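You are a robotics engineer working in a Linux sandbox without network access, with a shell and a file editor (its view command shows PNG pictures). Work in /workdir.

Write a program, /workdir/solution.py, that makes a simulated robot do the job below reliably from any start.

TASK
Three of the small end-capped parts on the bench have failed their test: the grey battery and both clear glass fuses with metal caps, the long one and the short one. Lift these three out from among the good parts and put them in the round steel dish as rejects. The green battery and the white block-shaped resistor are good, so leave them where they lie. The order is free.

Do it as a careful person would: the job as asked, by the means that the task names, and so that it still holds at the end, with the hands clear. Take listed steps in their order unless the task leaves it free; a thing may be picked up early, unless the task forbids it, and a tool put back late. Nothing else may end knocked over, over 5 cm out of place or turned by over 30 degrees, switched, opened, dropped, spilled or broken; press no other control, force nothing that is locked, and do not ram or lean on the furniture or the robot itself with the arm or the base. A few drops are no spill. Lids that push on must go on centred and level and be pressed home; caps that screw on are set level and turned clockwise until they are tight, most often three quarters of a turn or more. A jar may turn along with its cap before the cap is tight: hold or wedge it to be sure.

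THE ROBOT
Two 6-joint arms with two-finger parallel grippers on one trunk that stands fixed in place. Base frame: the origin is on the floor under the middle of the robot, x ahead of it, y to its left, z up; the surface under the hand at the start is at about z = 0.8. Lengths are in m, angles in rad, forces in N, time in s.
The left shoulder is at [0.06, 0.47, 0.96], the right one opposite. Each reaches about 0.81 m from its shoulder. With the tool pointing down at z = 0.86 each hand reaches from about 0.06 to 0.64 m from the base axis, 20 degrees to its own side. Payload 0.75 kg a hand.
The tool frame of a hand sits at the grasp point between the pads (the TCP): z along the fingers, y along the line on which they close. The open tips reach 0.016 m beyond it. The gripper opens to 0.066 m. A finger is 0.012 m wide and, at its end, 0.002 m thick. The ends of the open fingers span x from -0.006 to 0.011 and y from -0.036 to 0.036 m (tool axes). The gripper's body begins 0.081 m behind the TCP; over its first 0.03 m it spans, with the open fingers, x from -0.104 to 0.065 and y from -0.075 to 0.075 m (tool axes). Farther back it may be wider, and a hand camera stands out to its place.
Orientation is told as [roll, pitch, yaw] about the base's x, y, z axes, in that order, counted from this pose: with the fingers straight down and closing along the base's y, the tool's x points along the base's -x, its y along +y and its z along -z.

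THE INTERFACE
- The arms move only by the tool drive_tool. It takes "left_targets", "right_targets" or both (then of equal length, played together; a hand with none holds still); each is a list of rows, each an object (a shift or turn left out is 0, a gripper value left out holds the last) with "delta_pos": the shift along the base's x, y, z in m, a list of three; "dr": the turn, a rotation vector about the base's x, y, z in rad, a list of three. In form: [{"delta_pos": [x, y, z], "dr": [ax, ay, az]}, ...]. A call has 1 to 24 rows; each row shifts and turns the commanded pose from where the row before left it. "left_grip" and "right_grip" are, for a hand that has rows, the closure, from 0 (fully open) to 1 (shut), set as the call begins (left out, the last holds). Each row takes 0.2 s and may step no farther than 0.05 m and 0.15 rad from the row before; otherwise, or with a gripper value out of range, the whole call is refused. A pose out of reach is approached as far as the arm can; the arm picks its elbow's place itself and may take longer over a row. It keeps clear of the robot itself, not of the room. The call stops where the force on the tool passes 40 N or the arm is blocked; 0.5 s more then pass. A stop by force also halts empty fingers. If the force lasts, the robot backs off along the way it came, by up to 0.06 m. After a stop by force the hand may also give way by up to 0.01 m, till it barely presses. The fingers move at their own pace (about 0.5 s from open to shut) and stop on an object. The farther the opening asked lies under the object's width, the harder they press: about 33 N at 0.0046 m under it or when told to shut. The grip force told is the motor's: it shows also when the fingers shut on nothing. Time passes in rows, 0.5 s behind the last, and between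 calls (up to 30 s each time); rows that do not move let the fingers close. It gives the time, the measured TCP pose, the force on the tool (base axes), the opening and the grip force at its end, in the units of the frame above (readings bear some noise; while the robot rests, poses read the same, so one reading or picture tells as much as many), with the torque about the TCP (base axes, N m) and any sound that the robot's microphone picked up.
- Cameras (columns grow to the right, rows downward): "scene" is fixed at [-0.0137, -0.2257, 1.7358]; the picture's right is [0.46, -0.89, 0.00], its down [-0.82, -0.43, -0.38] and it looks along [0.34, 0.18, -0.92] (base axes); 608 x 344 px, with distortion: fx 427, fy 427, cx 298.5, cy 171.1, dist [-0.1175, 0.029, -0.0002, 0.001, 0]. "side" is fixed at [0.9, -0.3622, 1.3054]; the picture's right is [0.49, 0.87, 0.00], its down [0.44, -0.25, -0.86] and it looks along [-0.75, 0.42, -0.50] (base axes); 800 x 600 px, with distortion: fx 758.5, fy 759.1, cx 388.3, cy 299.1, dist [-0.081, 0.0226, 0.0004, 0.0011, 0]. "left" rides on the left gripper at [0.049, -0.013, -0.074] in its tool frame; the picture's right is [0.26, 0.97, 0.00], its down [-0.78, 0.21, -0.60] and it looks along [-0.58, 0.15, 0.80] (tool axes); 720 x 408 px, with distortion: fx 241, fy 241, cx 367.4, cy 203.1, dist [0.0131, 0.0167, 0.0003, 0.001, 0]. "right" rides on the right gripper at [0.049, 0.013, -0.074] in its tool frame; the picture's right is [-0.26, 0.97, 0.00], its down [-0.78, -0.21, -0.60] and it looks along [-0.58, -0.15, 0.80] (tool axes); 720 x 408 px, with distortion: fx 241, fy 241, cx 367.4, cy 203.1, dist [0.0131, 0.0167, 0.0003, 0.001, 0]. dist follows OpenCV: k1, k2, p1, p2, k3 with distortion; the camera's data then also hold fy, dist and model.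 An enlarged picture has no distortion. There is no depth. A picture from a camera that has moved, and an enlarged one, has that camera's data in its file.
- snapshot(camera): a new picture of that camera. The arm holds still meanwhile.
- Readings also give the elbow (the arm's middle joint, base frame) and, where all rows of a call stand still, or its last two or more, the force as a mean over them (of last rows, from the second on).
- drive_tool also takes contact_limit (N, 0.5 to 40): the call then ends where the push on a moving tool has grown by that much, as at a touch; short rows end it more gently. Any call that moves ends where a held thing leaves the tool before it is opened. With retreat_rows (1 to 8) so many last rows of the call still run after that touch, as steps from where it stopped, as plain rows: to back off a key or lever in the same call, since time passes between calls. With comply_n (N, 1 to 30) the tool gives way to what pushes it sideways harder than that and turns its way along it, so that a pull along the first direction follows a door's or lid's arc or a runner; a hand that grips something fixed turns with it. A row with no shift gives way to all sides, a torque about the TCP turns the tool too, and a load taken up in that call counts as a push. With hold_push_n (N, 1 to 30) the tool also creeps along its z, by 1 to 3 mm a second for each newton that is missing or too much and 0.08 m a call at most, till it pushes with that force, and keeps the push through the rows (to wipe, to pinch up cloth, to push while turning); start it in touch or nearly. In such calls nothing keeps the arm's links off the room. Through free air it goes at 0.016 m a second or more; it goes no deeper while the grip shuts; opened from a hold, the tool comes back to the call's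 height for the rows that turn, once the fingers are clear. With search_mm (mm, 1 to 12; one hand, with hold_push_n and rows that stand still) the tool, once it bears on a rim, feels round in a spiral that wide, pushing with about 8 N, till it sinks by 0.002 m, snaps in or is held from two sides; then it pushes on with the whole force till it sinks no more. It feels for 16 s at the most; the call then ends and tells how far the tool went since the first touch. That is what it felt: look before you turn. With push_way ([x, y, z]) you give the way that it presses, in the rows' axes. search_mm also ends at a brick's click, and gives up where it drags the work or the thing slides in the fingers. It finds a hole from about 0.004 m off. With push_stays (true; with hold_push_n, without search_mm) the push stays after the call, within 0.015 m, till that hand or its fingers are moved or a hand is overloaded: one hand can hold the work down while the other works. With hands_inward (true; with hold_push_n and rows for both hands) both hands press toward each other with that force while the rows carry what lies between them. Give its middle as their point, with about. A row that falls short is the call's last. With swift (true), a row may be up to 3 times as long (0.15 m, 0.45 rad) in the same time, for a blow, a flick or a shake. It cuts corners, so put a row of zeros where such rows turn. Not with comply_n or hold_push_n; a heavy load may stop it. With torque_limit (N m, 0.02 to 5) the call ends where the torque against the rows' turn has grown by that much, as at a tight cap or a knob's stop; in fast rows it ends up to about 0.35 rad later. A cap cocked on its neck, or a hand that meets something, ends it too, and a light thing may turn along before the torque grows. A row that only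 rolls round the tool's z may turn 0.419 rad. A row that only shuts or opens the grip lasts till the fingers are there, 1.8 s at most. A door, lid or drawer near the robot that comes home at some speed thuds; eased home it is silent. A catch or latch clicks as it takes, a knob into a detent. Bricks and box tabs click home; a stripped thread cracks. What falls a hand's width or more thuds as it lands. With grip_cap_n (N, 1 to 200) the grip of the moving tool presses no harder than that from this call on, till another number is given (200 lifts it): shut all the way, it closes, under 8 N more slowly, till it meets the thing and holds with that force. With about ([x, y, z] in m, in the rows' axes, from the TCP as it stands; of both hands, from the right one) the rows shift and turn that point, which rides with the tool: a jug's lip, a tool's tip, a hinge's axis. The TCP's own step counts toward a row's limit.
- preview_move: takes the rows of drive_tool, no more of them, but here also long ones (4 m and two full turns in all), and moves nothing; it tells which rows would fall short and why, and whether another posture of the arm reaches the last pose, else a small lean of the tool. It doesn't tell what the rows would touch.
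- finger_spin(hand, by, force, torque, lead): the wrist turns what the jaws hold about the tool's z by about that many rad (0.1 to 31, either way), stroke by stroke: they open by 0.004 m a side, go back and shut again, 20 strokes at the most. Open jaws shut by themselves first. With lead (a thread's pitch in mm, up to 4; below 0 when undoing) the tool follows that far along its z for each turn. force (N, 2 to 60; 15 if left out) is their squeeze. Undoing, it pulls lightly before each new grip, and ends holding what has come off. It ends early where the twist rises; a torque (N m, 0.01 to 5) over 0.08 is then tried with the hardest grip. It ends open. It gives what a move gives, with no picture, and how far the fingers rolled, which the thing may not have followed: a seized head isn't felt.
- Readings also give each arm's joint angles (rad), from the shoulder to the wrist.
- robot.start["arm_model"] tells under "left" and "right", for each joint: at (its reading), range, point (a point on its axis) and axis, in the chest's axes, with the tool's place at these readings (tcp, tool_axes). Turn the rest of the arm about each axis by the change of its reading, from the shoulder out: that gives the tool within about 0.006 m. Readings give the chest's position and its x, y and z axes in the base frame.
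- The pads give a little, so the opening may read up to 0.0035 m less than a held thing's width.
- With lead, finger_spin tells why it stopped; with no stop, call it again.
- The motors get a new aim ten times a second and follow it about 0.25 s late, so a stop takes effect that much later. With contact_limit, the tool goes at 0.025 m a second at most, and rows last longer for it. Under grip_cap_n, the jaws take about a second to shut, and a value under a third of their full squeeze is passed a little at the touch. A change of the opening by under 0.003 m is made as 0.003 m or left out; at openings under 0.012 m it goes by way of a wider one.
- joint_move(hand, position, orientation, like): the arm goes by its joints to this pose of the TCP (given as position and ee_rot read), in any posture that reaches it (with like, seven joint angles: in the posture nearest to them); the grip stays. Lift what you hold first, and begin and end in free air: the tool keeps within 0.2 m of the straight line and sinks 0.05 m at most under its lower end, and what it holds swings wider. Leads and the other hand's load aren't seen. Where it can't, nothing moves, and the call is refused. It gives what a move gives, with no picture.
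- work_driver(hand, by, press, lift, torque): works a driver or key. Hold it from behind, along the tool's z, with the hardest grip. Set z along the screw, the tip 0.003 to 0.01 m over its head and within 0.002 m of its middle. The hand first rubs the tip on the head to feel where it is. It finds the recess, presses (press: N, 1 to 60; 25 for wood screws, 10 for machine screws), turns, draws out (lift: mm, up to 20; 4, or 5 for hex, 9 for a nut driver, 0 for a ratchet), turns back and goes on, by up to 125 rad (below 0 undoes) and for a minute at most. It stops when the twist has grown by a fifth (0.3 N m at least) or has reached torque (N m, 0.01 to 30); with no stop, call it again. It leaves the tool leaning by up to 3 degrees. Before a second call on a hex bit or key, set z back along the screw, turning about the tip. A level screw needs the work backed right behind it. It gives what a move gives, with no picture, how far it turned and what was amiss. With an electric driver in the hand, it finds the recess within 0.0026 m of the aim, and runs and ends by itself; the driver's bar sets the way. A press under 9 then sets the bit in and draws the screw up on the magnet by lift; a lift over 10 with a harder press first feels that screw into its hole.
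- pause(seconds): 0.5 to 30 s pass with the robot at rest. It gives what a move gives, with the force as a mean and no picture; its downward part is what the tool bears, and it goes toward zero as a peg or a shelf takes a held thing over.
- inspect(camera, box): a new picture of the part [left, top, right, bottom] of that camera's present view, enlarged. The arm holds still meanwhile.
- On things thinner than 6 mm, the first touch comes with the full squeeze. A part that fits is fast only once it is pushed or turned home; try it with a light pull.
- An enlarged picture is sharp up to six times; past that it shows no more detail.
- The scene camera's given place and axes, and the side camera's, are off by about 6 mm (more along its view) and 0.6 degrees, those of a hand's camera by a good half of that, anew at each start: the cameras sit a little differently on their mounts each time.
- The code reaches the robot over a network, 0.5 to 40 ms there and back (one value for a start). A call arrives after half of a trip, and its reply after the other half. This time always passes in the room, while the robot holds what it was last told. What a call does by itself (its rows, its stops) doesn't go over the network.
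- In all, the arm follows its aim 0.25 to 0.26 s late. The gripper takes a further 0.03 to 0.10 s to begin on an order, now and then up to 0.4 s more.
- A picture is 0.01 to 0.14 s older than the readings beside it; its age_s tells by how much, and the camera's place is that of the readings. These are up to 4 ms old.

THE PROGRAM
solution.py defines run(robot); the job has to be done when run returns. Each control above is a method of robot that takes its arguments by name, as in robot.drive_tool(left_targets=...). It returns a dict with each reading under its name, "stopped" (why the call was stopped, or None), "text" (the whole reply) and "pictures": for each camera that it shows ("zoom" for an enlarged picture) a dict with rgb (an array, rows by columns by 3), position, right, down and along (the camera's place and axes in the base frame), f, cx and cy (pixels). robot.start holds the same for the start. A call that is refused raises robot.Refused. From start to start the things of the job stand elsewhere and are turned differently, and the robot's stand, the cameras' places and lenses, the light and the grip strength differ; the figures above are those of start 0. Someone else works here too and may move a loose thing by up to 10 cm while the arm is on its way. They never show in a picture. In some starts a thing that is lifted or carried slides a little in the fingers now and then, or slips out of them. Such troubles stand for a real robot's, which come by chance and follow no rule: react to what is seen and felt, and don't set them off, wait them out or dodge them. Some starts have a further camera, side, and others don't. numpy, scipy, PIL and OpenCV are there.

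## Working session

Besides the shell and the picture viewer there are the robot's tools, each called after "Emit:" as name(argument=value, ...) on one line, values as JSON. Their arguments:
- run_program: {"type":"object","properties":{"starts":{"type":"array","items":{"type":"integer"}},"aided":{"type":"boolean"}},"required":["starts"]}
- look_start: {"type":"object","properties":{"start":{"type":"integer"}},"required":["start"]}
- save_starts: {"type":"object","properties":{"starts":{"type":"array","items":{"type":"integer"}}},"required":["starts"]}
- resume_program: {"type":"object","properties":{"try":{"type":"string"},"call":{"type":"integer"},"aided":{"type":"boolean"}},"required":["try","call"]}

Start 0 reads:
time_s: 0.0
left_position: [0.3454, 0.0802, 1.0269]
left_ee_rot: [0.01, 0.007, -0.002]
left_wrist_force: [0.3, -1.1, -0.2]
left_ft_torque: [0.03, 0.0, 0.04]
left_opening: 0.066
left_gripper_force: 0.0
left_joint angles: [0.939, 0.461, 0.0, 1.028, 0.0, 1.665, 0.937]
left_elbow: [0.1698, 0.3189, 1.2019]
right_position: [0.3391, -0.2453, 1.1009]
right_ee_rot: [-0.007, 0.007, 0.002]
right_wrist_force: [0.8, -0.1, -0.6]
right_ft_torque: [0.03, 0.05, -0.02]
right_opening: 0.066
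right_gripper_force: 0.1
right_joint angles: [0.679, 0.012, 0.0, 1.421, 0.0, 1.721, 0.675]
right_elbow: [0.1091, -0.4301, 1.2588]
chest position: [-0.0, -0.0001, 0.9598]
chest axes: [[1.0, 0.0, 0.0], [0.0, 1.0, 0.0], [0.0, 0.0, 1.0]]
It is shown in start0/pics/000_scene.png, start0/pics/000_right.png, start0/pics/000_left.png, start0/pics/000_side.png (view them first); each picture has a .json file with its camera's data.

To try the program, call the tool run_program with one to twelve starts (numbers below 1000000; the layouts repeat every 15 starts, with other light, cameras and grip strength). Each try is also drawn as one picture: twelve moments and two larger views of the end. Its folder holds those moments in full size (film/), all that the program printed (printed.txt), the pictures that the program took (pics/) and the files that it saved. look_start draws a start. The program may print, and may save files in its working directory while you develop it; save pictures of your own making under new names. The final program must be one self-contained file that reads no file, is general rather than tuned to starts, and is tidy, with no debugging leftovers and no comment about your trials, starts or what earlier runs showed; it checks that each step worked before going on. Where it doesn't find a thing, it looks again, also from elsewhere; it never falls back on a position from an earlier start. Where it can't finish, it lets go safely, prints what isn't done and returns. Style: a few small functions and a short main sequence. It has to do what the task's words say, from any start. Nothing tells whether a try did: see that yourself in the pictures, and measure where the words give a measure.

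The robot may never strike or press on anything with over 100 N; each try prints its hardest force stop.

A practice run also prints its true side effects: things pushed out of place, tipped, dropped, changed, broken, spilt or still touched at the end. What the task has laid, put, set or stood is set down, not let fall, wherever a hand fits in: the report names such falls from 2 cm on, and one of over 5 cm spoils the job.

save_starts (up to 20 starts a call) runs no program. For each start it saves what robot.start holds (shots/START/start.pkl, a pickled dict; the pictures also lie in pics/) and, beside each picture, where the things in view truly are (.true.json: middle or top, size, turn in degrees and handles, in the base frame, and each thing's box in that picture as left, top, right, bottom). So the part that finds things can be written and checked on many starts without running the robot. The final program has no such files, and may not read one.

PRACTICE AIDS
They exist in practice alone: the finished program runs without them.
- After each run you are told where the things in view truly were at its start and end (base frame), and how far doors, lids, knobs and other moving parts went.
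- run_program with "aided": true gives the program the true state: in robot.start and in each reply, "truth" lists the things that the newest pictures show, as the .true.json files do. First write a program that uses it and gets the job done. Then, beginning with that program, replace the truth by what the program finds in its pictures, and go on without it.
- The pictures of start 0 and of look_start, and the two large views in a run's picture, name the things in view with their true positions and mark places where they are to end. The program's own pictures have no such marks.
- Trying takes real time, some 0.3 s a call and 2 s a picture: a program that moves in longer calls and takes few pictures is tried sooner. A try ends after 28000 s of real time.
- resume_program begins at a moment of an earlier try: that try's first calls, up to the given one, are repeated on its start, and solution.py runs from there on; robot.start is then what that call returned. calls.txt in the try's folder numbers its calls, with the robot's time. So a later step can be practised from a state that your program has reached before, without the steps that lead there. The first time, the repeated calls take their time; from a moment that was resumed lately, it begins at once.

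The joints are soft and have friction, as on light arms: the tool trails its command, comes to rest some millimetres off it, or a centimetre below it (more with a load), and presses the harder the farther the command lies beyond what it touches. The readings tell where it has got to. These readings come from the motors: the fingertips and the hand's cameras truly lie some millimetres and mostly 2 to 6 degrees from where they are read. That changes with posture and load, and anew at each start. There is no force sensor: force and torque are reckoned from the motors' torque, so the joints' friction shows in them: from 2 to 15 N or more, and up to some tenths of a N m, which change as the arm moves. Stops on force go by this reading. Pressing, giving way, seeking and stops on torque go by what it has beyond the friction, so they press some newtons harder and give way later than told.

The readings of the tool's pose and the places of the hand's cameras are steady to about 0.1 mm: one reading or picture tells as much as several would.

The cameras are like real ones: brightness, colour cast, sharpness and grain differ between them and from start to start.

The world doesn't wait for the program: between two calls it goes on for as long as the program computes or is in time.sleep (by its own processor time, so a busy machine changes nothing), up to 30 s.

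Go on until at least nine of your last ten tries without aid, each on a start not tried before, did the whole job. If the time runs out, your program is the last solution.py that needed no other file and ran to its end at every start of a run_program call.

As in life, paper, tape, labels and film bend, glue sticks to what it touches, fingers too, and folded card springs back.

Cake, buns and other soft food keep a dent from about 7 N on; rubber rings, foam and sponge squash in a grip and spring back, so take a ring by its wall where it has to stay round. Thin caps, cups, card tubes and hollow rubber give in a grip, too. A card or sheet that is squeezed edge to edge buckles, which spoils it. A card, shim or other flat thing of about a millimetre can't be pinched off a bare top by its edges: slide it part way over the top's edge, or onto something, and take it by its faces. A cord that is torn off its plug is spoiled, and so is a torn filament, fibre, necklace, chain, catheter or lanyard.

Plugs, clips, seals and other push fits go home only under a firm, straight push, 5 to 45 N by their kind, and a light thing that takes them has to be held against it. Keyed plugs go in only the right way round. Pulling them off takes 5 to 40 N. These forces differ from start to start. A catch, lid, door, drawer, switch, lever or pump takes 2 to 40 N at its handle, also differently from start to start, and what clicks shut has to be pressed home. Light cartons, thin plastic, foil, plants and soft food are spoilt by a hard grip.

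```bash
cd /workdir; ls -laR . | head -60; cat start0/pics/*.json; nproc; python3 -c "import cv2, scipy, numpy; print(cv2.__version__, scipy.__version__, numpy.__version__)"; pip list 2>/dev/null
```

```text
.:
total 16
drwxr-xr-x  4 agent agent 4096 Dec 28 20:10 .
drwxr-xr-x 22 root  root  4096 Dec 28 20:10 ..
drwxr-xr-x  2 agent agent 4096 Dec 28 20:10 pics
drwxr-xr-x  3 agent agent 4096 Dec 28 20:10 start0

./pics:
total 8
drwxr-xr-x 2 agent agent 4096 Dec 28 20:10 .
drwxr-xr-x 4 agent agent 4096 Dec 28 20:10 ..

./start0:
total 12
drwxr-xr-x 3 agent agent 4096 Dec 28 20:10 .
drwxr-xr-x 4 agent agent 4096 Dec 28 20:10 ..
drwxr-xr-x 2 agent agent 4096 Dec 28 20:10 pics

./start0/pics:
total 1740
drwxr-xr-x 2 agent agent   4096 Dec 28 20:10 .
drwxr-xr-x 3 agent agent   4096 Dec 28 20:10 ..
-rw-r--r-- 1 agent agent    274 Jan  1  1970 000_left.json
-rw-r--r-- 1 agent agent 334406 Jan  1  1970 000_left.png
-rw-r--r-- 1 agent agent    277 Jan  1  1970 000_right.json
-rw-r--r-- 1 agent agent 439369 Jan  1  1970 000_right.png
-rw-r--r-- 1 agent agent    274 Jan  1  1970 000_scene.json
-rw-r--r-- 1 agent agent 315297 Jan  1  1970 000_scene.png
-rw-r--r-- 1 agent agent    271 Jan  1  1970 000_side.json
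-rw-r--r-- 1 agent agent 662930 Jan  1  1970 000_side.png
{"position": [0.2982, 0.0672, 1.1014], "right": [-0.2543, 0.9671, 0.0124], "down": [0.7797, 0.1974, 0.5943], "along": [0.5722, 0.1608, -0.8042], "f": 241.0, "cx": 367.4, "cy": 203.1, "fy": 241.0, "dist": [0.0131, 0.0167, 0.0003, 0.001, 0], "model": "radial", "age_s": 0.023}{"position": [0.2911, -0.2314, 1.1757], "right": [0.2539, 0.9672, -0.0092], "down": [0.7803, -0.1992, 0.5929], "along": [0.5716, -0.1577, -0.8053], "f": 241.0, "cx": 367.4, "cy": 203.1, "fy": 241.0, "dist": [0.0131, 0.0167, 0.0003, 0.001, 0], "model": "radial", "age_s": 0.035}{"position": [-0.0137, -0.2257, 1.7358], "right": [0.464, -0.8858, 0.0], "down": [-0.818, -0.4285, -0.3836], "along": [0.3398, 0.178, -0.9235], "f": 427.0, "cx": 298.5, "cy": 171.1, "fy": 427.0, "dist": [-0.1175, 0.029, -0.0002, 0.001, 0], "model": "radial", "age_s": 0.086}{"position": [0.9, -0.3622, 1.3054], "right": [0.4875, 0.8731, 0.0], "down": [0.4396, -0.2455, -0.864], "along": [-0.7544, 0.4212, -0.5035], "f": 758.5, "cx": 388.3, "cy": 299.1, "fy": 759.1, "dist": [-0.081, 0.0226, 0.0004, 0.0011, 0], "model": "radial", "age_s": 0.074}2
4.12.0 1.16.1 2.3.5
```

View /workdir/start0/pics/000_scene.png

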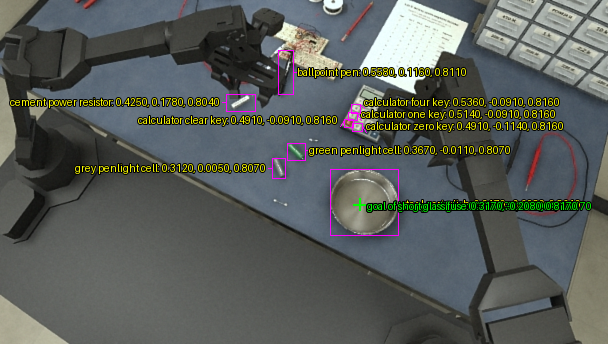

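View /workdir/start0/pics/000_right.png

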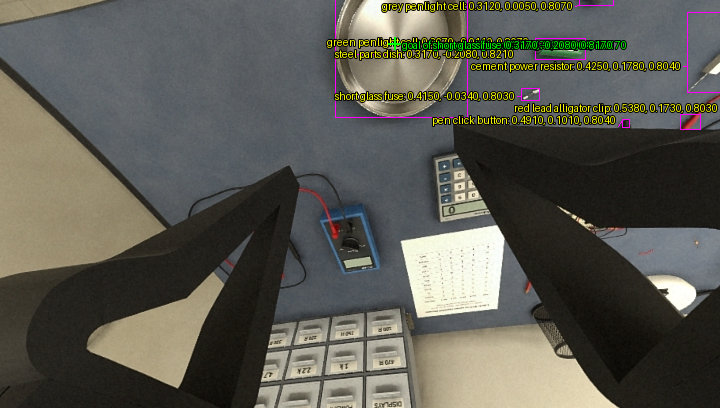

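View /workdir/start0/pics/000_left.png

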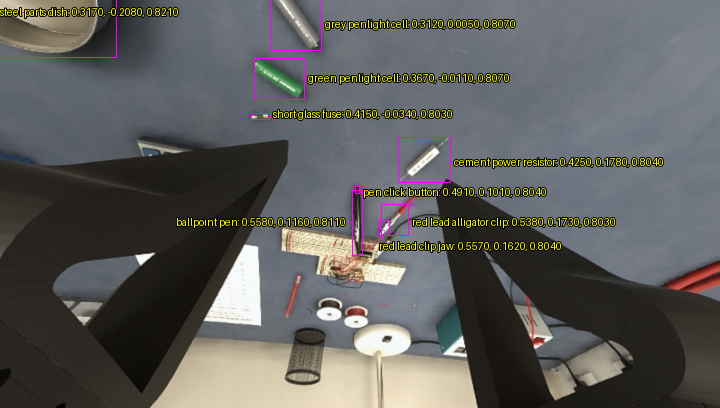

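View /workdir/start0/pics/000_side.png

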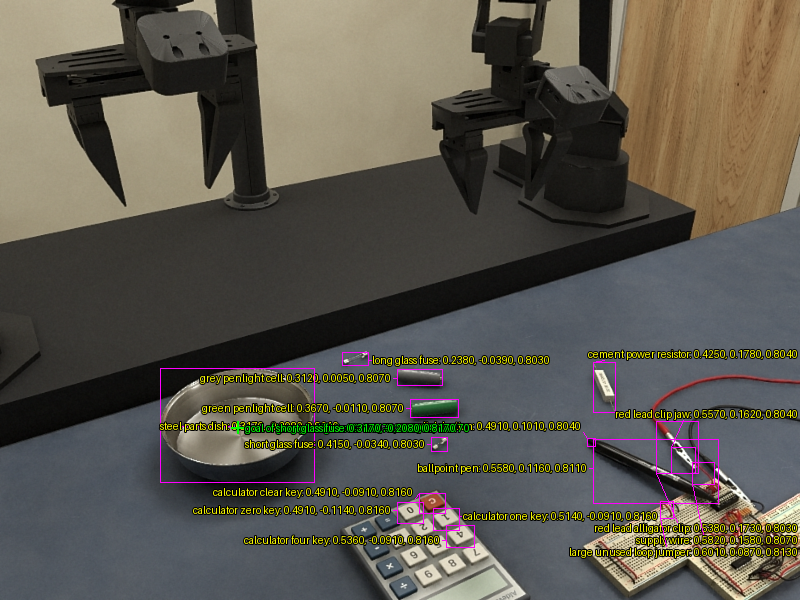

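Emit:
save_starts(starts=[0,1,2,3,4,5,6,7,8,9,10,11,12,13,14,15,16,17,18,19])

```text
shots/0: start.pkl, pics/000_scene.true.json, pics/000_right.true.json, pics/000_left.true.json, pics/000_side.true.json
shots/1: start.pkl, pics/000_scene.true.json, pics/000_right.true.json, pics/000_left.true.json, pics/000_side.true.json
shots/2: start.pkl, pics/000_scene.true.json, pics/000_right.true.json, pics/000_left.true.json, pics/000_side.true.json
shots/3: start.pkl, pics/000_scene.true.json, pics/000_right.true.json, pics/000_left.true.json, pics/000_side.true.json
shots/4: start.pkl, pics/000_scene.true.json, pics/000_right.true.json, pics/000_left.true.json, pics/000_side.true.json
shots/5: start.pkl, pics/000_scene.true.json, pics/000_right.true.json, pics/000_left.true.json, pics/000_side.true.json
shots/6: start.pkl, pics/000_scene.true.json, pics/000_right.true.json, pics/000_left.true.json, pics/000_side.true.json
shots/7: start.pkl, pics/000_scene.true.json, pics/000_right.true.json, pics/000_left.true.json, pics/000_side.true.json
shots/8: start.pkl, pics/000_scene.true.json, pics/000_right.true.json, pics/000_left.true.json, pics/000_side.true.json
shots/9: start.pkl, pics/000_scene.true.json, pics/000_right.true.json, pics/000_left.true.json, pics/000_side.true.json
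shots/10: start.pkl, pics/000_scene.true.json, pics/000_right.true.json, pics/000_left.true.json, pics/000_side.true.json
shots/11: start.pkl, pics/000_scene.true.json, pics/000_right.true.json, pics/000_left.true.json, pics/000_side.true.json
shots/12: start.pkl, pics/000_scene.true.json, pics/000_right.true.json, pics/000_left.true.json, pics/000_side.true.json
shots/13: start.pkl, pics/000_scene.true.json, pics/000_right.true.json, pics/000_left.true.json, pics/000_side.true.json
shots/14: start.pkl, pics/000_scene.true.json, pics/000_right.true.json, pics/000_left.true.json, pics/000_side.true.json
shots/15: start.pkl, pics/000_scene.true.json, pics/000_right.true.json, pics/000_left.true.json, pics/000_side.true.json
shots/16: start.pkl, pics/000_scene.true.json, pics/000_right.true.json, pics/000_left.true.json, pics/000_side.true.json
shots/17: start.pkl, pics/000_scene.true.json, pics/000_right.true.json, pics/000_left.true.json, pics/000_side.true.json
shots/18: start.pkl, pics/000_scene.true.json, pics/000_right.true.json, pics/000_left.true.json, pics/000_side.true.json
shots/19: start.pkl, pics/000_scene.true.json, pics/000_right.true.json, pics/000_left.true.json, pics/000_side.true.json
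```

```bash
cd /workdir; ls -R shots/0; cat shots/0/pics/000_side.true.json | python3 -m json.tool | head -150; python3 -c "
import pickle
d=pickle.load(open('shots/0/start.pkl','rb'))
for k,v in d.items():
    if k=='pictures':
        for c,p in v.items(): print(c,{a:(b if a!='rgb' else b.shape) for a,b in p.items()})
    else: print(k,':',v)
"
```

```text
shots/0:
pics
start.pkl

shots/0/pics:
000_left.json
000_left.png
000_left.true.json
000_right.json
000_right.png
000_right.true.json
000_scene.json
000_scene.png
000_scene.true.json
000_side.json
000_side.png
000_side.true.json
{
    "time_s": 0.0,
    "things": [
        {
            "name": "grey penlight cell",
            "centre": [
                0.312,
                0.005,
                0.807
            ],
            "size": [
                0.05,
                0.014,
                0.014
            ],
            "yaw": 51.0,
            "tilt": 0,
            "foot_top_z": [
                0.8,
                0.814
            ],
            "box": [
                397,
                369,
                442,
                385
            ]
        },
        {
            "name": "steel parts dish",
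            "centre": [
                0.317,
                -0.208,
                0.821
            ],
            "size": [
                0.15,
                0.146,
                0.042
            ],
            "yaw": 155.0,
            "tilt": 0,
            "foot_top_z": [
                0.8,
                0.842
            ],
            "box": [
                160,
                368,
                314,
                482
            ]
        },
        {
            "name": "long glass fuse",
            "centre": [
                0.238,
                -0.039,
                0.803
            ],
            "size": [
                0.032,
                0.006,
                0.006
            ],
            "yaw": -84.0,
            "tilt": 0,
            "foot_top_z": [
                0.8,
                0.806
            ],
            "box": [
                342,
                352,
                368,
                365
            ]
        },
        {
            "name": "short glass fuse",
            "centre": [
                0.415,
                -0.034,
                0.803
            ],
            "size": [
                0.02,
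                0.005,
                0.005
            ],
            "yaw": 109.0,
            "tilt": 0,
            "foot_top_z": [
                0.8,
                0.805
            ],
            "box": [
                431,
                437,
                447,
                451
            ]
        },
        {
            "name": "green penlight cell",
            "centre": [
                0.367,
                -0.011,
                0.807
            ],
            "size": [
                0.05,
                0.014,
                0.014
            ],
            "yaw": -110.0,
            "tilt": 0,
            "foot_top_z": [
                0.8,
                0.814
            ],
            "box": [
                410,
                399,
                458,
                417
            ]
        },
        {
            "name": "cement power resistor",
            "centre": [
                0.425,
                0.178,
                0.804
            ],
            "size": [
                0.09,
                0.01,
                0.009
            ],
            "yaw": 152.0,
            "tilt": 0,
            "foot_top_z": [
                0.8,
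                0.809
            ],
            "box": [
                593,
                362,
                615,
stopped : None
text : time_s: 0.0
left_position: [0.3454, 0.0802, 1.0269]
left_ee_rot: [0.01, 0.007, -0.002]
left_wrist_force: [0.3, -1.1, -0.2]
left_ft_torque: [0.03, 0.0, 0.04]
left_opening: 0.066
left_gripper_force: 0.0
left_joint angles: [0.939, 0.461, 0.0, 1.028, 0.0, 1.665, 0.937]
left_elbow: [0.1698, 0.3189, 1.2019]
right_position: [0.3391, -0.2453, 1.1009]
right_ee_rot: [-0.007, 0.007, 0.002]
right_wrist_force: [0.8, -0.1, -0.6]
right_ft_torque: [0.03, 0.05, -0.02]
right_opening: 0.066
right_gripper_force: 0.1
right_joint angles: [0.679, 0.012, 0.0, 1.421, 0.0, 1.721, 0.675]
right_elbow: [0.1091, -0.4301, 1.2588]
chest position: [-0.0, -0.0001, 0.9598]
chest axes: [[1.0, 0.0, 0.0], [0.0, 1.0, 0.0], [0.0, 0.0, 1.0]]
time_s : 0.0
left_position : [0.3454, 0.0802, 1.0269]
left_ee_rot : [0.01, 0.007, -0.002]
left_wrist_force : [0.3, -1.1, -0.2]
left_ft_torque : [0.03, 0.0, 0.04]
left_opening : 0.066
left_gripper_force : 0.0
left_joint angles : [0.939, 0.461, 0.0, 1.028, 0.0, 1.665, 0.937]
left_elbow : [0.1698, 0.3189, 1.2019]
right_position : [0.3391, -0.2453, 1.1009]
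right_ee_rot : [-0.007, 0.007, 0.002]
right_wrist_force : [0.8, -0.1, -0.6]
right_ft_torque : [0.03, 0.05, -0.02]
right_opening : 0.066
right_gripper_force : 0.1
right_joint angles : [0.679, 0.012, 0.0, 1.421, 0.0, 1.721, 0.675]
right_elbow : [0.1091, -0.4301, 1.2588]
chest position : [-0.0, -0.0001, 0.9598]
chest axes : [[1.0, 0.0, 0.0], [0.0, 1.0, 0.0], [0.0, 0.0, 1.0]]
scene {'position': array([-0.0137, -0.2257,  1.7358]), 'right': array([ 0.464 , -0.8858,  0.    ]), 'down': array([-0.818 , -0.4285, -0.3836]), 'along': array([ 0.3398,  0.178 , -0.9235]), 'f': 427.0, 'cx': 298.5, 'cy': 171.1, 'fy': 427.0, 'dist': array([-0.1175,  0.029 , -0.0002,  0.001 ,  0.    ]), 'model': 'radial', 'age_s': 0.086, 'rgb': (344, 608, 3)}
right {'position': array([ 0.2911, -0.2314,  1.1757]), 'right': array([ 0.2539,  0.9672, -0.0092]), 'down': array([ 0.7803, -0.1992,  0.5929]), 'along': array([ 0.5716, -0.1577, -0.8053]), 'f': 241.0, 'cx': 367.4, 'cy': 203.1, 'fy': 241.0, 'dist': array([0.0131, 0.0167, 0.0003, 0.001 , 0.    ]), 'model': 'radial', 'age_s': 0.035, 'rgb': (408, 720, 3)}
left {'position': array([0.2982, 0.0672, 1.1014]), 'right': array([-0.2543,  0.9671,  0.0124]), 'down': array([0.7797, 0.1974, 0.5943]), 'along': array([ 0.5722,  0.1608, -0.8042]), 'f': 241.0, 'cx': 367.4, 'cy': 203.1, 'fy': 241.0, 'dist': array([0.0131, 0.0167, 0.0003, 0.001 , 0.    ]), 'model': 'radial', 'age_s': 0.023, 'rgb': (408, 720, 3)}
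side {'position': array([ 0.9   , -0.3622,  1.3054]), 'right': array([0.4875, 0.8731, 0.    ]), 'down': array([ 0.4396, -0.2455, -0.864 ]), 'along': array([-0.7544,  0.4212, -0.5035]), 'f': 758.5, 'cx': 388.3, 'cy': 299.1, 'fy': 759.1, 'dist': array([-0.081 ,  0.0226,  0.0004,  0.0011,  0.    ]), 'model': 'radial', 'age_s': 0.074, 'rgb': (600, 800, 3)}
arm_model : {'left': {'at': [0.93934, 0.46059, 0.0, 1.02887, -0.00035, 1.66557, 0.93654], 'range': [[-3.05433, 3.05433], [-1.81514, 1.22173], [0.0, 0.0], [0.03491, 3.10669], [-3.05433, 3.05433], [-1.8326, 2.19911], [-3.05433, 3.05433]], 'point': [[0.06, 0.47, -0.0481], [0.06, 0.47, 0.0], [0.06, 0.47, 0.0], [0.1702, 0.3193, 0.2423], [0.2879, 0.1584, 0.2585], [0.3467, 0.078, 0.2666], [0.3459, 0.0791, 0.1619]], 'axis': [[0.0, 0.0, -1.0], [0.8072, 0.5903, 0.0], [0.0, 0.0, 0.0], [0.8072, 0.5903, 0.0], [-0.5884, 0.8045, -0.0812], [0.8072, 0.5903, 0.0003], [0.0076, -0.011, 0.9999]], 'slides': [False, False, False, False, False, False, False], 'tcp': [0.3453, 0.0801, 0.0669], 'tool_axes': [[-1.0, 0.0019, 0.0069], [0.002, 0.9999, 0.011], [-0.0069, 0.011, -0.9999]]}, 'right': {'at': [0.67858, 0.01257, 0.0, 1.42, -0.00052, 1.72055, 0.67579], 'range': [[-3.05433, 3.05433], [-1.81514, 1.22173], [0.0, 0.0], [0.03491, 3.10669], [-3.05433, 3.05433], [-1.8326, 2.19911], [-3.05433, 3.05433]], 'point': [[0.06, -0.47, -0.048], [0.06, -0.47, 0.0], [0.06, -0.47, 0.0], [0.1093, -0.4303, 0.2992], [0.2635, -0.3059, 0.3268], [0.3406, -0.2438, 0.3406], [0.3397, -0.2446, 0.2358]], 'axis': [[0.0, 0.0, 1.0], [-0.6277, 0.7785, 0.0], [0.0, 0.0, 0.0], [-0.6277, 0.7785, 0.0], [0.771, 0.6217, 0.1378], [-0.6276, 0.7785, -0.0005], [-0.0086, -0.0076, -0.9999]], 'slides': [False, False, False, False, False, False, False], 'tcp': [0.339, -0.2453, 0.1408], 'tool_axes':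 [[-1.0, -0.0018, 0.0078], [-0.0019, 1.0, -0.0076], [-0.0078, -0.0076, -0.9999]]}}
```

```bash
cd /workdir; cat > truth.py <<'E'
import json,glob,pickle
def truth(s):
    T={}
    for f in glob.glob(f'/workdir/shots/{s}/pics/*.true.json'):
        for t in json.load(open(f))['things']:
            T.setdefault(t['name'],t)
    return T
def start(s): return pickle.load(open(f'/workdir/shots/{s}/start.pkl','rb'))
E
python3 -c "
from truth import *
for s in range(20):
    T=truth(s); d=start(s)
    print('---',s,list(d['pictures']),d['left_position'],d['right_position'], d['pictures']['scene']['position'],d['pictures']['scene']['f'],d['pictures']['scene']['rgb'].shape, d['chest position'])
    for n,t in T.items():
        if any(k in n for k in ['cell','fuse','dish','resistor']): print('   ',n,t['centre'],t['size'],t['yaw'],t.get('tilt'))
    print('    other:',[(n,t['centre'][:2]) for n,t in T.items() if not any(k in n for k in ['cell','fuse','dish','resistor',' key'])])
"; python3 -c "
import json
print(json.load(open('/workdir/shots/0/pics/000_side.true.json')).keys())"
```

```text
--- 0 ['scene', 'right', 'left', 'side'] [0.3454, 0.0802, 1.0269] [0.3391, -0.2453, 1.1009] [-0.0137 -0.2257  1.7358] 427.0 (344, 608, 3) [-0.0, -0.0001, 0.9598]
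    grey penlight cell [0.312, 0.005, 0.807] [0.05, 0.014, 0.014] 51.0 0
    steel parts dish [0.317, -0.208, 0.821] [0.15, 0.146, 0.042] 155.0 0
    long glass fuse [0.238, -0.039, 0.803] [0.032, 0.006, 0.006] -84.0 0
    short glass fuse [0.415, -0.034, 0.803] [0.02, 0.005, 0.005] 109.0 0
    green penlight cell [0.367, -0.011, 0.807] [0.05, 0.014, 0.014] -110.0 0
    cement power resistor [0.425, 0.178, 0.804] [0.09, 0.01, 0.009] 152.0 0
    other: [('pen click button', [0.491, 0.101]), ('ballpoint pen', [0.558, 0.116]), ('red lead alligator clip', [0.538, 0.173]), ('red lead clip jaw', [0.557, 0.162]), ('supply wire', [0.582, 0.158]), ('large unused loop jumper', [0.601, 0.087])]
--- 1 ['scene', 'right', 'left', 'side'] [0.3442, 0.4335, 1.0588] [0.3962, -0.47, 1.037] [ 0.0141 -0.0796  1.8807] 427.0 (344, 608, 3) [-0.0, 0.0001, 0.96]
    grey penlight cell [0.4, 0.386, 0.807] [0.05, 0.014, 0.014] -177.0 0
    steel parts dish [0.431, 0.056, 0.821] [0.15, 0.146, 0.042] -47.0 0
    long glass fuse [0.355, 0.283, 0.803] [0.032, 0.006, 0.006] -118.0 0
    short glass fuse [0.419, 0.274, 0.803] [0.02, 0.005, 0.005] 83.0 0
    green penlight cell [0.452, 0.236, 0.807] [0.05, 0.014, 0.014] 87.0 0
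    cement power resistor [0.504, 0.416, 0.804] [0.09, 0.01, 0.009] 40.0 0
    other: [('red meter lead plug', [0.656, -0.363]), ('black meter lead plug', [0.656, -0.337]), ('red meter lead', [0.67, -0.542]), ('black meter lead', [0.676, -0.544]), ('black meter probe', [0.696, -0.485]), ('multimeter selector', [0.71, -0.35]), ('red meter probe', [0.696, -0.54]), ('red supply lead', [0.661, 0.388]), ('multimeter', [0.72, -0.35])]
--- 2 ['scene', 'right', 'left', 'side'] [0.2869, 0.3472, 1.0985] [0.2894, 0.0181, 1.0253] [0.3075 0.0425 1.81  ] 400.3 (344, 608, 3) [-0.0, -0.0001, 0.9601]
    grey penlight cell [0.262, 0.284, 0.807] [0.05, 0.014, 0.014] 78.0 0
    steel parts dish [0.353, -0.029, 0.821] [0.15, 0.146, 0.042] -75.0 0
    long glass fuse [0.252, 0.381, 0.803] [0.032, 0.006, 0.006] 78.0 0
    short glass fuse [0.364, 0.128, 0.803] [0.02, 0.005, 0.005] -148.0 0
    green penlight cell [0.334, 0.258, 0.807] [0.05, 0.014, 0.014] 83.0 0
    cement power resistor [0.377, 0.423, 0.804] [0.09, 0.01, 0.009] -93.0 0
    other: [('pen click button', [0.491, 0.101])]
--- 3 ['scene', 'right', 'left', 'side'] [0.3961, 0.4692, 1.056] [0.2411, -0.3765, 1.0611] [-0.0466  0.2067  1.8561] 427.0 (344, 608, 3) [-0.0, -0.0001, 0.96]
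    grey penlight cell [0.262, -0.041, 0.807] [0.05, 0.014, 0.014] 72.0 0
    steel parts dish [0.35, -0.339, 0.821] [0.15, 0.146, 0.042] -102.0 0
    long glass fuse [0.387, -0.233, 0.803] [0.032, 0.006, 0.006] -3.0 0
    short glass fuse [0.372, -0.185, 0.803] [0.02, 0.005, 0.005] 137.0 0
    green penlight cell [0.494, -0.18, 0.807] [0.05, 0.014, 0.014] 73.0 0
    cement power resistor [0.37, 0.029, 0.804] [0.09, 0.01, 0.009] -131.0 0
    other: [('red supply lead', [0.611, 0.388]), ('black supply lead', [0.645, 0.354]), ('red meter lead plug', [0.606, -0.363]), ('black meter lead plug', [0.606, -0.337]), ('black supply lead plug', [0.784, 0.463]), ('red supply lead plug', [0.784, 0.497]), ('red lead alligator clip', [0.588, 0.173]), ('pliers', [0.63, 0.762]), ('supply output switch', [0.794, 0.41])]
--- 4 ['scene', 'right', 'left', 'side'] [0.3256, 0.3296, 1.069] [0.2863, -0.0482, 1.0765] [ 0.4833 -0.0823  1.7375] 427.0 (344, 608, 3) [0.0, 0.0003, 0.9599]
    grey penlight cell [0.447, 0.267, 0.807] [0.05, 0.014, 0.014] 168.0 0
    steel parts dish [0.342, -0.093, 0.821] [0.15, 0.146, 0.042] -66.0 0
    long glass fuse [0.37, 0.216, 0.803] [0.032, 0.006, 0.006] -84.0 0
    short glass fuse [0.379, 0.128, 0.803] [0.02, 0.005, 0.005] -101.0 0
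    green penlight cell [0.29, 0.13, 0.807] [0.05, 0.014, 0.014] 77.0 0
    cement power resistor [0.393, 0.323, 0.804] [0.09, 0.01, 0.009] -160.0 0
    other: [('red supply lead', [0.611, 0.388])]
--- 5 ['scene', 'right', 'left', 'side'] [0.3378, 0.1076, 1.0276] [0.3375, -0.2475, 1.083] [ 0.5725 -0.1701  1.6934] 376.9 (344, 608, 3) [0.0001, -0.0, 0.96]
    grey penlight cell [0.366, 0.125, 0.807] [0.05, 0.014, 0.014] 28.0 0
    steel parts dish [0.407, -0.217, 0.821] [0.15, 0.146, 0.042] -179.0 0
    long glass fuse [0.368, -0.035, 0.803] [0.032, 0.006, 0.006] 93.0 0
    short glass fuse [0.424, -0.087, 0.803] [0.02, 0.005, 0.005] 2.0 0
    green penlight cell [0.458, -0.045, 0.807] [0.05, 0.014, 0.014] -179.0 0
    cement power resistor [0.464, 0.057, 0.804] [0.09, 0.01, 0.009] 4.0 0
    other: [('pen click button', [0.591, 0.051]), ('red lead alligator clip', [0.638, 0.123]), ('ballpoint pen', [0.658, 0.066]), ('red lead clip jaw', [0.657, 0.112])]
--- 6 ['scene', 'right', 'left', 'side'] [0.345, 0.2833, 1.1009] [0.3425, -0.0894, 1.0264] [0.4396 0.1269 1.8216] 427.0 (344, 608, 3) [0.0, 0.0, 0.9599]
    grey penlight cell [0.357, 0.322, 0.807] [0.05, 0.014, 0.014] 147.0 0
    steel parts dish [0.394, -0.11, 0.821] [0.15, 0.146, 0.042] -175.0 0
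    long glass fuse [0.39, 0.129, 0.803] [0.032, 0.006, 0.006] 161.0 0
    short glass fuse [0.41, 0.012, 0.803] [0.02, 0.005, 0.005] -6.0 0
    green penlight cell [0.289, 0.27, 0.807] [0.05, 0.014, 0.014] 45.0 0
    cement power resistor [0.369, 0.438, 0.804] [0.09, 0.01, 0.009] 64.0 0
    other: []
--- 7 ['scene', 'right', 'left', 'side'] [0.2898, 0.0006, 1.0253] [0.339, -0.3313, 1.0599] [ 0.416  -0.1283  1.7763] 421.8 (344, 608, 3) [-0.0, -0.0, 0.9601]
    grey penlight cell [0.337, -0.02, 0.807] [0.05, 0.014, 0.014] -1.0 0
    steel parts dish [0.323, -0.299, 0.821] [0.15, 0.146, 0.042] 149.0 0
    long glass fuse [0.269, -0.066, 0.803] [0.032, 0.006, 0.006] 17.0 0
    short glass fuse [0.436, -0.131, 0.803] [0.02, 0.005, 0.005] -141.0 0
    green penlight cell [0.478, 0.046, 0.807] [0.05, 0.014, 0.014] -154.0 0
    cement power resistor [0.414, 0.138, 0.804] [0.09, 0.01, 0.009] 138.0 0
    other: [('pen click button', [0.541, 0.101]), ('black meter lead plug', [0.606, -0.337]), ('red meter lead plug', [0.606, -0.363])]
--- 8 ['scene', 'right', 'left', 'side'] [0.2894, -0.0171, 1.026] [0.3393, -0.4522, 1.0588] [ 0.1352 -0.3082  1.7341] 427.0 (344, 608, 3) [-0.0001, -0.0, 0.9601]
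    grey penlight cell [0.343, -0.03, 0.807] [0.05, 0.014, 0.014] -96.0 0
    steel parts dish [0.328, -0.35, 0.821] [0.15, 0.146, 0.042] -19.0 0
    long glass fuse [0.329, -0.231, 0.803] [0.032, 0.006, 0.006] 2.0 0
    short glass fuse [0.382, -0.205, 0.803] [0.02, 0.005, 0.005] 115.0 0
    green penlight cell [0.491, -0.041, 0.807] [0.05, 0.014, 0.014] 59.0 0
    cement power resistor [0.267, -0.046, 0.804] [0.09, 0.01, 0.009] -113.0 0
    other: [('pen click button', [0.541, 0.051]), ('red meter lead plug', [0.606, -0.413]), ('black meter lead plug', [0.606, -0.387])]
--- 9 ['scene', 'right', 'left', 'side'] [0.3495, 0.0579, 1.0259] [0.3936, -0.3961, 1.0601] [ 0.5184 -0.2543  1.7161] 384.8 (344, 608, 3) [0.0001, -0.0001, 0.96]
    grey penlight cell [0.47, -0.025, 0.807] [0.05, 0.014, 0.014] 82.0 0
    steel parts dish [0.423, -0.308, 0.821] [0.15, 0.146, 0.042] -6.0 0
    long glass fuse [0.42, -0.095, 0.803] [0.032, 0.006, 0.006] -100.0 0
    short glass fuse [0.486, -0.203, 0.803] [0.02, 0.005, 0.005] 67.0 0
    green penlight cell [0.405, 0.008, 0.807] [0.05, 0.014, 0.014] 176.0 0
    cement power resistor [0.318, -0.011, 0.804] [0.09, 0.01, 0.009] -141.0 0
    other: [('pen click button', [0.541, 0.101]), ('red meter lead plug', [0.606, -0.363]), ('black meter lead plug', [0.606, -0.337]), ('ballpoint pen', [0.608, 0.116]), ('red lead alligator clip', [0.588, 0.173])]
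--- 10 ['scene', 'right', 'left', 'side'] [0.2899, 0.0084, 1.0512] [0.419, -0.3903, 1.0697] [ 0.4479 -0.2802  1.7658] 395.7 (344, 608, 3) [0.0001, 0.0001, 0.96]
    grey penlight cell [0.325, -0.013, 0.807] [0.05, 0.014, 0.014] 22.0 0
    steel parts dish [0.275, -0.255, 0.821] [0.15, 0.146, 0.042] 86.0 0
    long glass fuse [0.238, -0.008, 0.803] [0.032, 0.006, 0.006] 156.0 0
    short glass fuse [0.422, -0.099, 0.803] [0.02, 0.005, 0.005] 33.0 0
    green penlight cell [0.448, 0.034, 0.807] [0.05, 0.014, 0.014] 3.0 0
    cement power resistor [0.398, 0.176, 0.804] [0.09, 0.01, 0.009] 95.0 0
    other: [('red meter lead plug', [0.556, -0.313]), ('black meter lead plug', [0.556, -0.287]), ('multimeter selector', [0.61, -0.3]), ('red meter lead', [0.57, -0.492]), ('black meter lead', [0.576, -0.494])]
--- 11 ['scene', 'right', 'left', 'side'] [0.3224, 0.2678, 1.0945] [0.2893, -0.0234, 1.0478] [0.3469 0.0181 1.7636] 422.1 (344, 608, 3) [0.0001, -0.0, 0.96]
    grey penlight cell [0.46, 0.181, 0.807] [0.05, 0.014, 0.014] 109.0 0
    steel parts dish [0.395, -0.077, 0.821] [0.15, 0.146, 0.042] 174.0 0
    long glass fuse [0.286, 0.159, 0.803] [0.032, 0.006, 0.006] 157.0 0
    short glass fuse [0.298, 0.075, 0.803] [0.02, 0.005, 0.005] 166.0 0
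    green penlight cell [0.484, 0.053, 0.807] [0.05, 0.014, 0.014] -178.0 0
    cement power resistor [0.292, 0.29, 0.804] [0.09, 0.01, 0.009] 6.0 0
    other: [('pen click button', [0.541, 0.101])]
--- 12 ['scene', 'right', 'left', 'side'] [0.346, 0.2915, 1.1282] [0.3451, -0.0765, 1.0265] [-0.0545  0.2128  1.7564] 427.0 (344, 608, 3) [-0.0001, 0.0001, 0.9599]
    grey penlight cell [0.329, 0.196, 0.807] [0.05, 0.014, 0.014] -150.0 0
    steel parts dish [0.333, -0.088, 0.821] [0.15, 0.146, 0.042] -62.0 0
    long glass fuse [0.421, 0.115, 0.803] [0.032, 0.006, 0.006] -168.0 0
    short glass fuse [0.344, 0.079, 0.803] [0.02, 0.005, 0.005] -143.0 0
    green penlight cell [0.361, 0.138, 0.807] [0.05, 0.014, 0.014] -152.0 0
    cement power resistor [0.413, 0.458, 0.804] [0.09, 0.01, 0.009] -165.0 0
    other: []
--- 13 ['scene', 'right', 'left', 'side'] [0.3447, 0.2371, 1.0908] [0.3527, -0.0271, 1.0259] [ 0.372  -0.0758  1.7718] 427.0 (344, 608, 3) [-0.0001, -0.0001, 0.9601]
    grey penlight cell [0.368, 0.224, 0.807] [0.05, 0.014, 0.014] 180.0 0
    steel parts dish [0.399, -0.086, 0.821] [0.15, 0.146, 0.042] 179.0 0
    long glass fuse [0.386, 0.161, 0.803] [0.032, 0.006, 0.006] 16.0 0
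    short glass fuse [0.491, 0.12, 0.803] [0.02, 0.005, 0.005] 121.0 0
    green penlight cell [0.474, 0.378, 0.807] [0.05, 0.014, 0.014] 123.0 0
    cement power resistor [0.294, 0.337, 0.804] [0.09, 0.01, 0.009] -35.0 0
    other: [('pen click button', [0.541, 0.051]), ('ballpoint pen', [0.608, 0.066])]
--- 14 ['scene', 'right', 'left', 'side'] [0.3415, 0.405, 1.0838] [0.2901, -0.0018, 1.0563] [0.0187 0.1108 1.7491] 427.0 (344, 608, 3) [0.0001, -0.0001, 0.9602]
    grey penlight cell [0.3, 0.398, 0.807] [0.05, 0.014, 0.014] 27.0 0
    steel parts dish [0.337, -0.053, 0.821] [0.15, 0.146, 0.042] -170.0 0
    long glass fuse [0.36, 0.168, 0.803] [0.032, 0.006, 0.006] -16.0 0
    short glass fuse [0.436, 0.18, 0.803] [0.02, 0.005, 0.005] -86.0 0
    green penlight cell [0.354, 0.25, 0.807] [0.05, 0.014, 0.014] 167.0 0
    cement power resistor [0.237, 0.311, 0.804] [0.09, 0.01, 0.009] -78.0 0
    other: [('pen click button', [0.491, 0.101]), ('red supply lead', [0.561, 0.388])]
--- 15 ['scene', 'right', 'left', 'side'] [0.2858, 0.053, 1.068] [0.3569, -0.2179, 1.0282] [-0.0505 -0.017   1.7425] 427.0 (344, 608, 3) [-0.0, 0.0001, 0.96]
    grey penlight cell [0.312, 0.005, 0.807] [0.05, 0.014, 0.014] 51.0 0
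    steel parts dish [0.317, -0.208, 0.821] [0.15, 0.146, 0.042] 155.0 0
    long glass fuse [0.238, -0.039, 0.803] [0.032, 0.006, 0.006] -84.0 0
    short glass fuse [0.415, -0.034, 0.803] [0.02, 0.005, 0.005] 109.0 0
    green penlight cell [0.367, -0.011, 0.807] [0.05, 0.014, 0.014] -110.0 0
    cement power resistor [0.425, 0.178, 0.804] [0.09, 0.01, 0.009] 152.0 0
    other: []
--- 16 ['scene', 'right', 'left', 'side'] [0.3223, 0.3949, 1.0562] [0.2895, -0.0004, 1.0263] [0.4111 0.225  1.7692] 413.6 (344, 608, 3) [0.0001, 0.0, 0.96]
    grey penlight cell [0.4, 0.386, 0.807] [0.05, 0.014, 0.014] -177.0 0
    steel parts dish [0.431, 0.056, 0.821] [0.15, 0.146, 0.042] -47.0 0
    long glass fuse [0.355, 0.283, 0.803] [0.032, 0.006, 0.006] -118.0 0
    short glass fuse [0.419, 0.274, 0.803] [0.02, 0.005, 0.005] 83.0 0
    green penlight cell [0.452, 0.236, 0.807] [0.05, 0.014, 0.014] 87.0 0
    cement power resistor [0.504, 0.416, 0.804] [0.09, 0.01, 0.009] 40.0 0
    other: [('pen click button', [0.591, 0.101])]
--- 17 ['scene', 'right', 'left', 'side'] [0.3144, 0.3954, 1.0506] [0.2901, 0.0091, 1.0256] [0.3287 0.0072 1.8027] 390.2 (344, 608, 3) [0.0, 0.0, 0.9598]
    grey penlight cell [0.262, 0.284, 0.807] [0.05, 0.014, 0.014] 78.0 0
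    steel parts dish [0.353, -0.029, 0.821] [0.15, 0.146, 0.042] -75.0 0
    long glass fuse [0.252, 0.381, 0.803] [0.032, 0.006, 0.006] 78.0 0
    short glass fuse [0.364, 0.128, 0.803] [0.02, 0.005, 0.005] -148.0 0
    green penlight cell [0.334, 0.258, 0.807] [0.05, 0.014, 0.014] 83.0 0
    cement power resistor [0.377, 0.423, 0.804] [0.09, 0.01, 0.009] -93.0 0
    other: [('pen click button', [0.491, 0.101]), ('red supply lead', [0.561, 0.388])]
--- 18 ['scene', 'right', 'left', 'side'] [0.3958, 0.4694, 1.0362] [0.2639, -0.3818, 1.1468] [ 0.6184 -0.0777  1.8602] 427.0 (344, 608, 3) [0.0, -0.0, 0.9601]
    grey penlight cell [0.262, -0.041, 0.807] [0.05, 0.014, 0.014] 72.0 0
    steel parts dish [0.35, -0.339, 0.821] [0.15, 0.146, 0.042] -102.0 0
    long glass fuse [0.387, -0.233, 0.803] [0.032, 0.006, 0.006] -3.0 0
    short glass fuse [0.372, -0.185, 0.803] [0.02, 0.005, 0.005] 137.0 0
    green penlight cell [0.494, -0.18, 0.807] [0.05, 0.014, 0.014] 73.0 0
    cement power resistor [0.37, 0.029, 0.804] [0.09, 0.01, 0.009] -131.0 0
    other: [('red supply lead', [0.611, 0.388]), ('black supply lead', [0.645, 0.354]), ('red lead alligator clip', [0.588, 0.173]), ('black supply lead plug', [0.784, 0.463]), ('red supply lead plug', [0.784, 0.497]), ('pliers', [0.63, 0.762]), ('supply output switch', [0.794, 0.41]), ('supply mains switch', [0.794, 0.548]), ('red lead clip jaw', [0.607, 0.162]), ('black lead alligator clip', [0.65, 0.176])]
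--- 19 ['scene', 'right', 'left', 'side'] [0.3637, 0.2977, 1.069] [0.3533, -0.0269, 1.0256] [0.0806 0.1103 1.7483] 427.0 (344, 608, 3) [0.0, 0.0, 0.9601]
    grey penlight cell [0.447, 0.267, 0.807] [0.05, 0.014, 0.014] 168.0 0
    steel parts dish [0.342, -0.093, 0.821] [0.15, 0.146, 0.042] -66.0 0
    long glass fuse [0.37, 0.216, 0.803] [0.032, 0.006, 0.006] -84.0 0
    short glass fuse [0.379, 0.128, 0.803] [0.02, 0.005, 0.005] -101.0 0
    green penlight cell [0.29, 0.13, 0.807] [0.05, 0.014, 0.014] 78.0 0
    cement power resistor [0.393, 0.323, 0.804] [0.09, 0.01, 0.009] -160.0 0
    other: [('pen click button', [0.541, 0.101])]
dict_keys(['time_s', 'things'])
```

```bash
cd /workdir; mkdir -p v; python3 -c "
from truth import *
import cv2,numpy as np
for name,rng in [('a',range(0,9)),('b',range(9,18))]:
    ims=[cv2.resize(start(s)['pictures']['scene']['rgb'],(608,344)) for s in rng]
    M=np.vstack([np.hstack(ims[i*3:i*3+3]) for i in range(3)])
    cv2.imwrite(f'v/scene_{name}.png',M[:,:,::-1])
"
```

```text
(no output)
```

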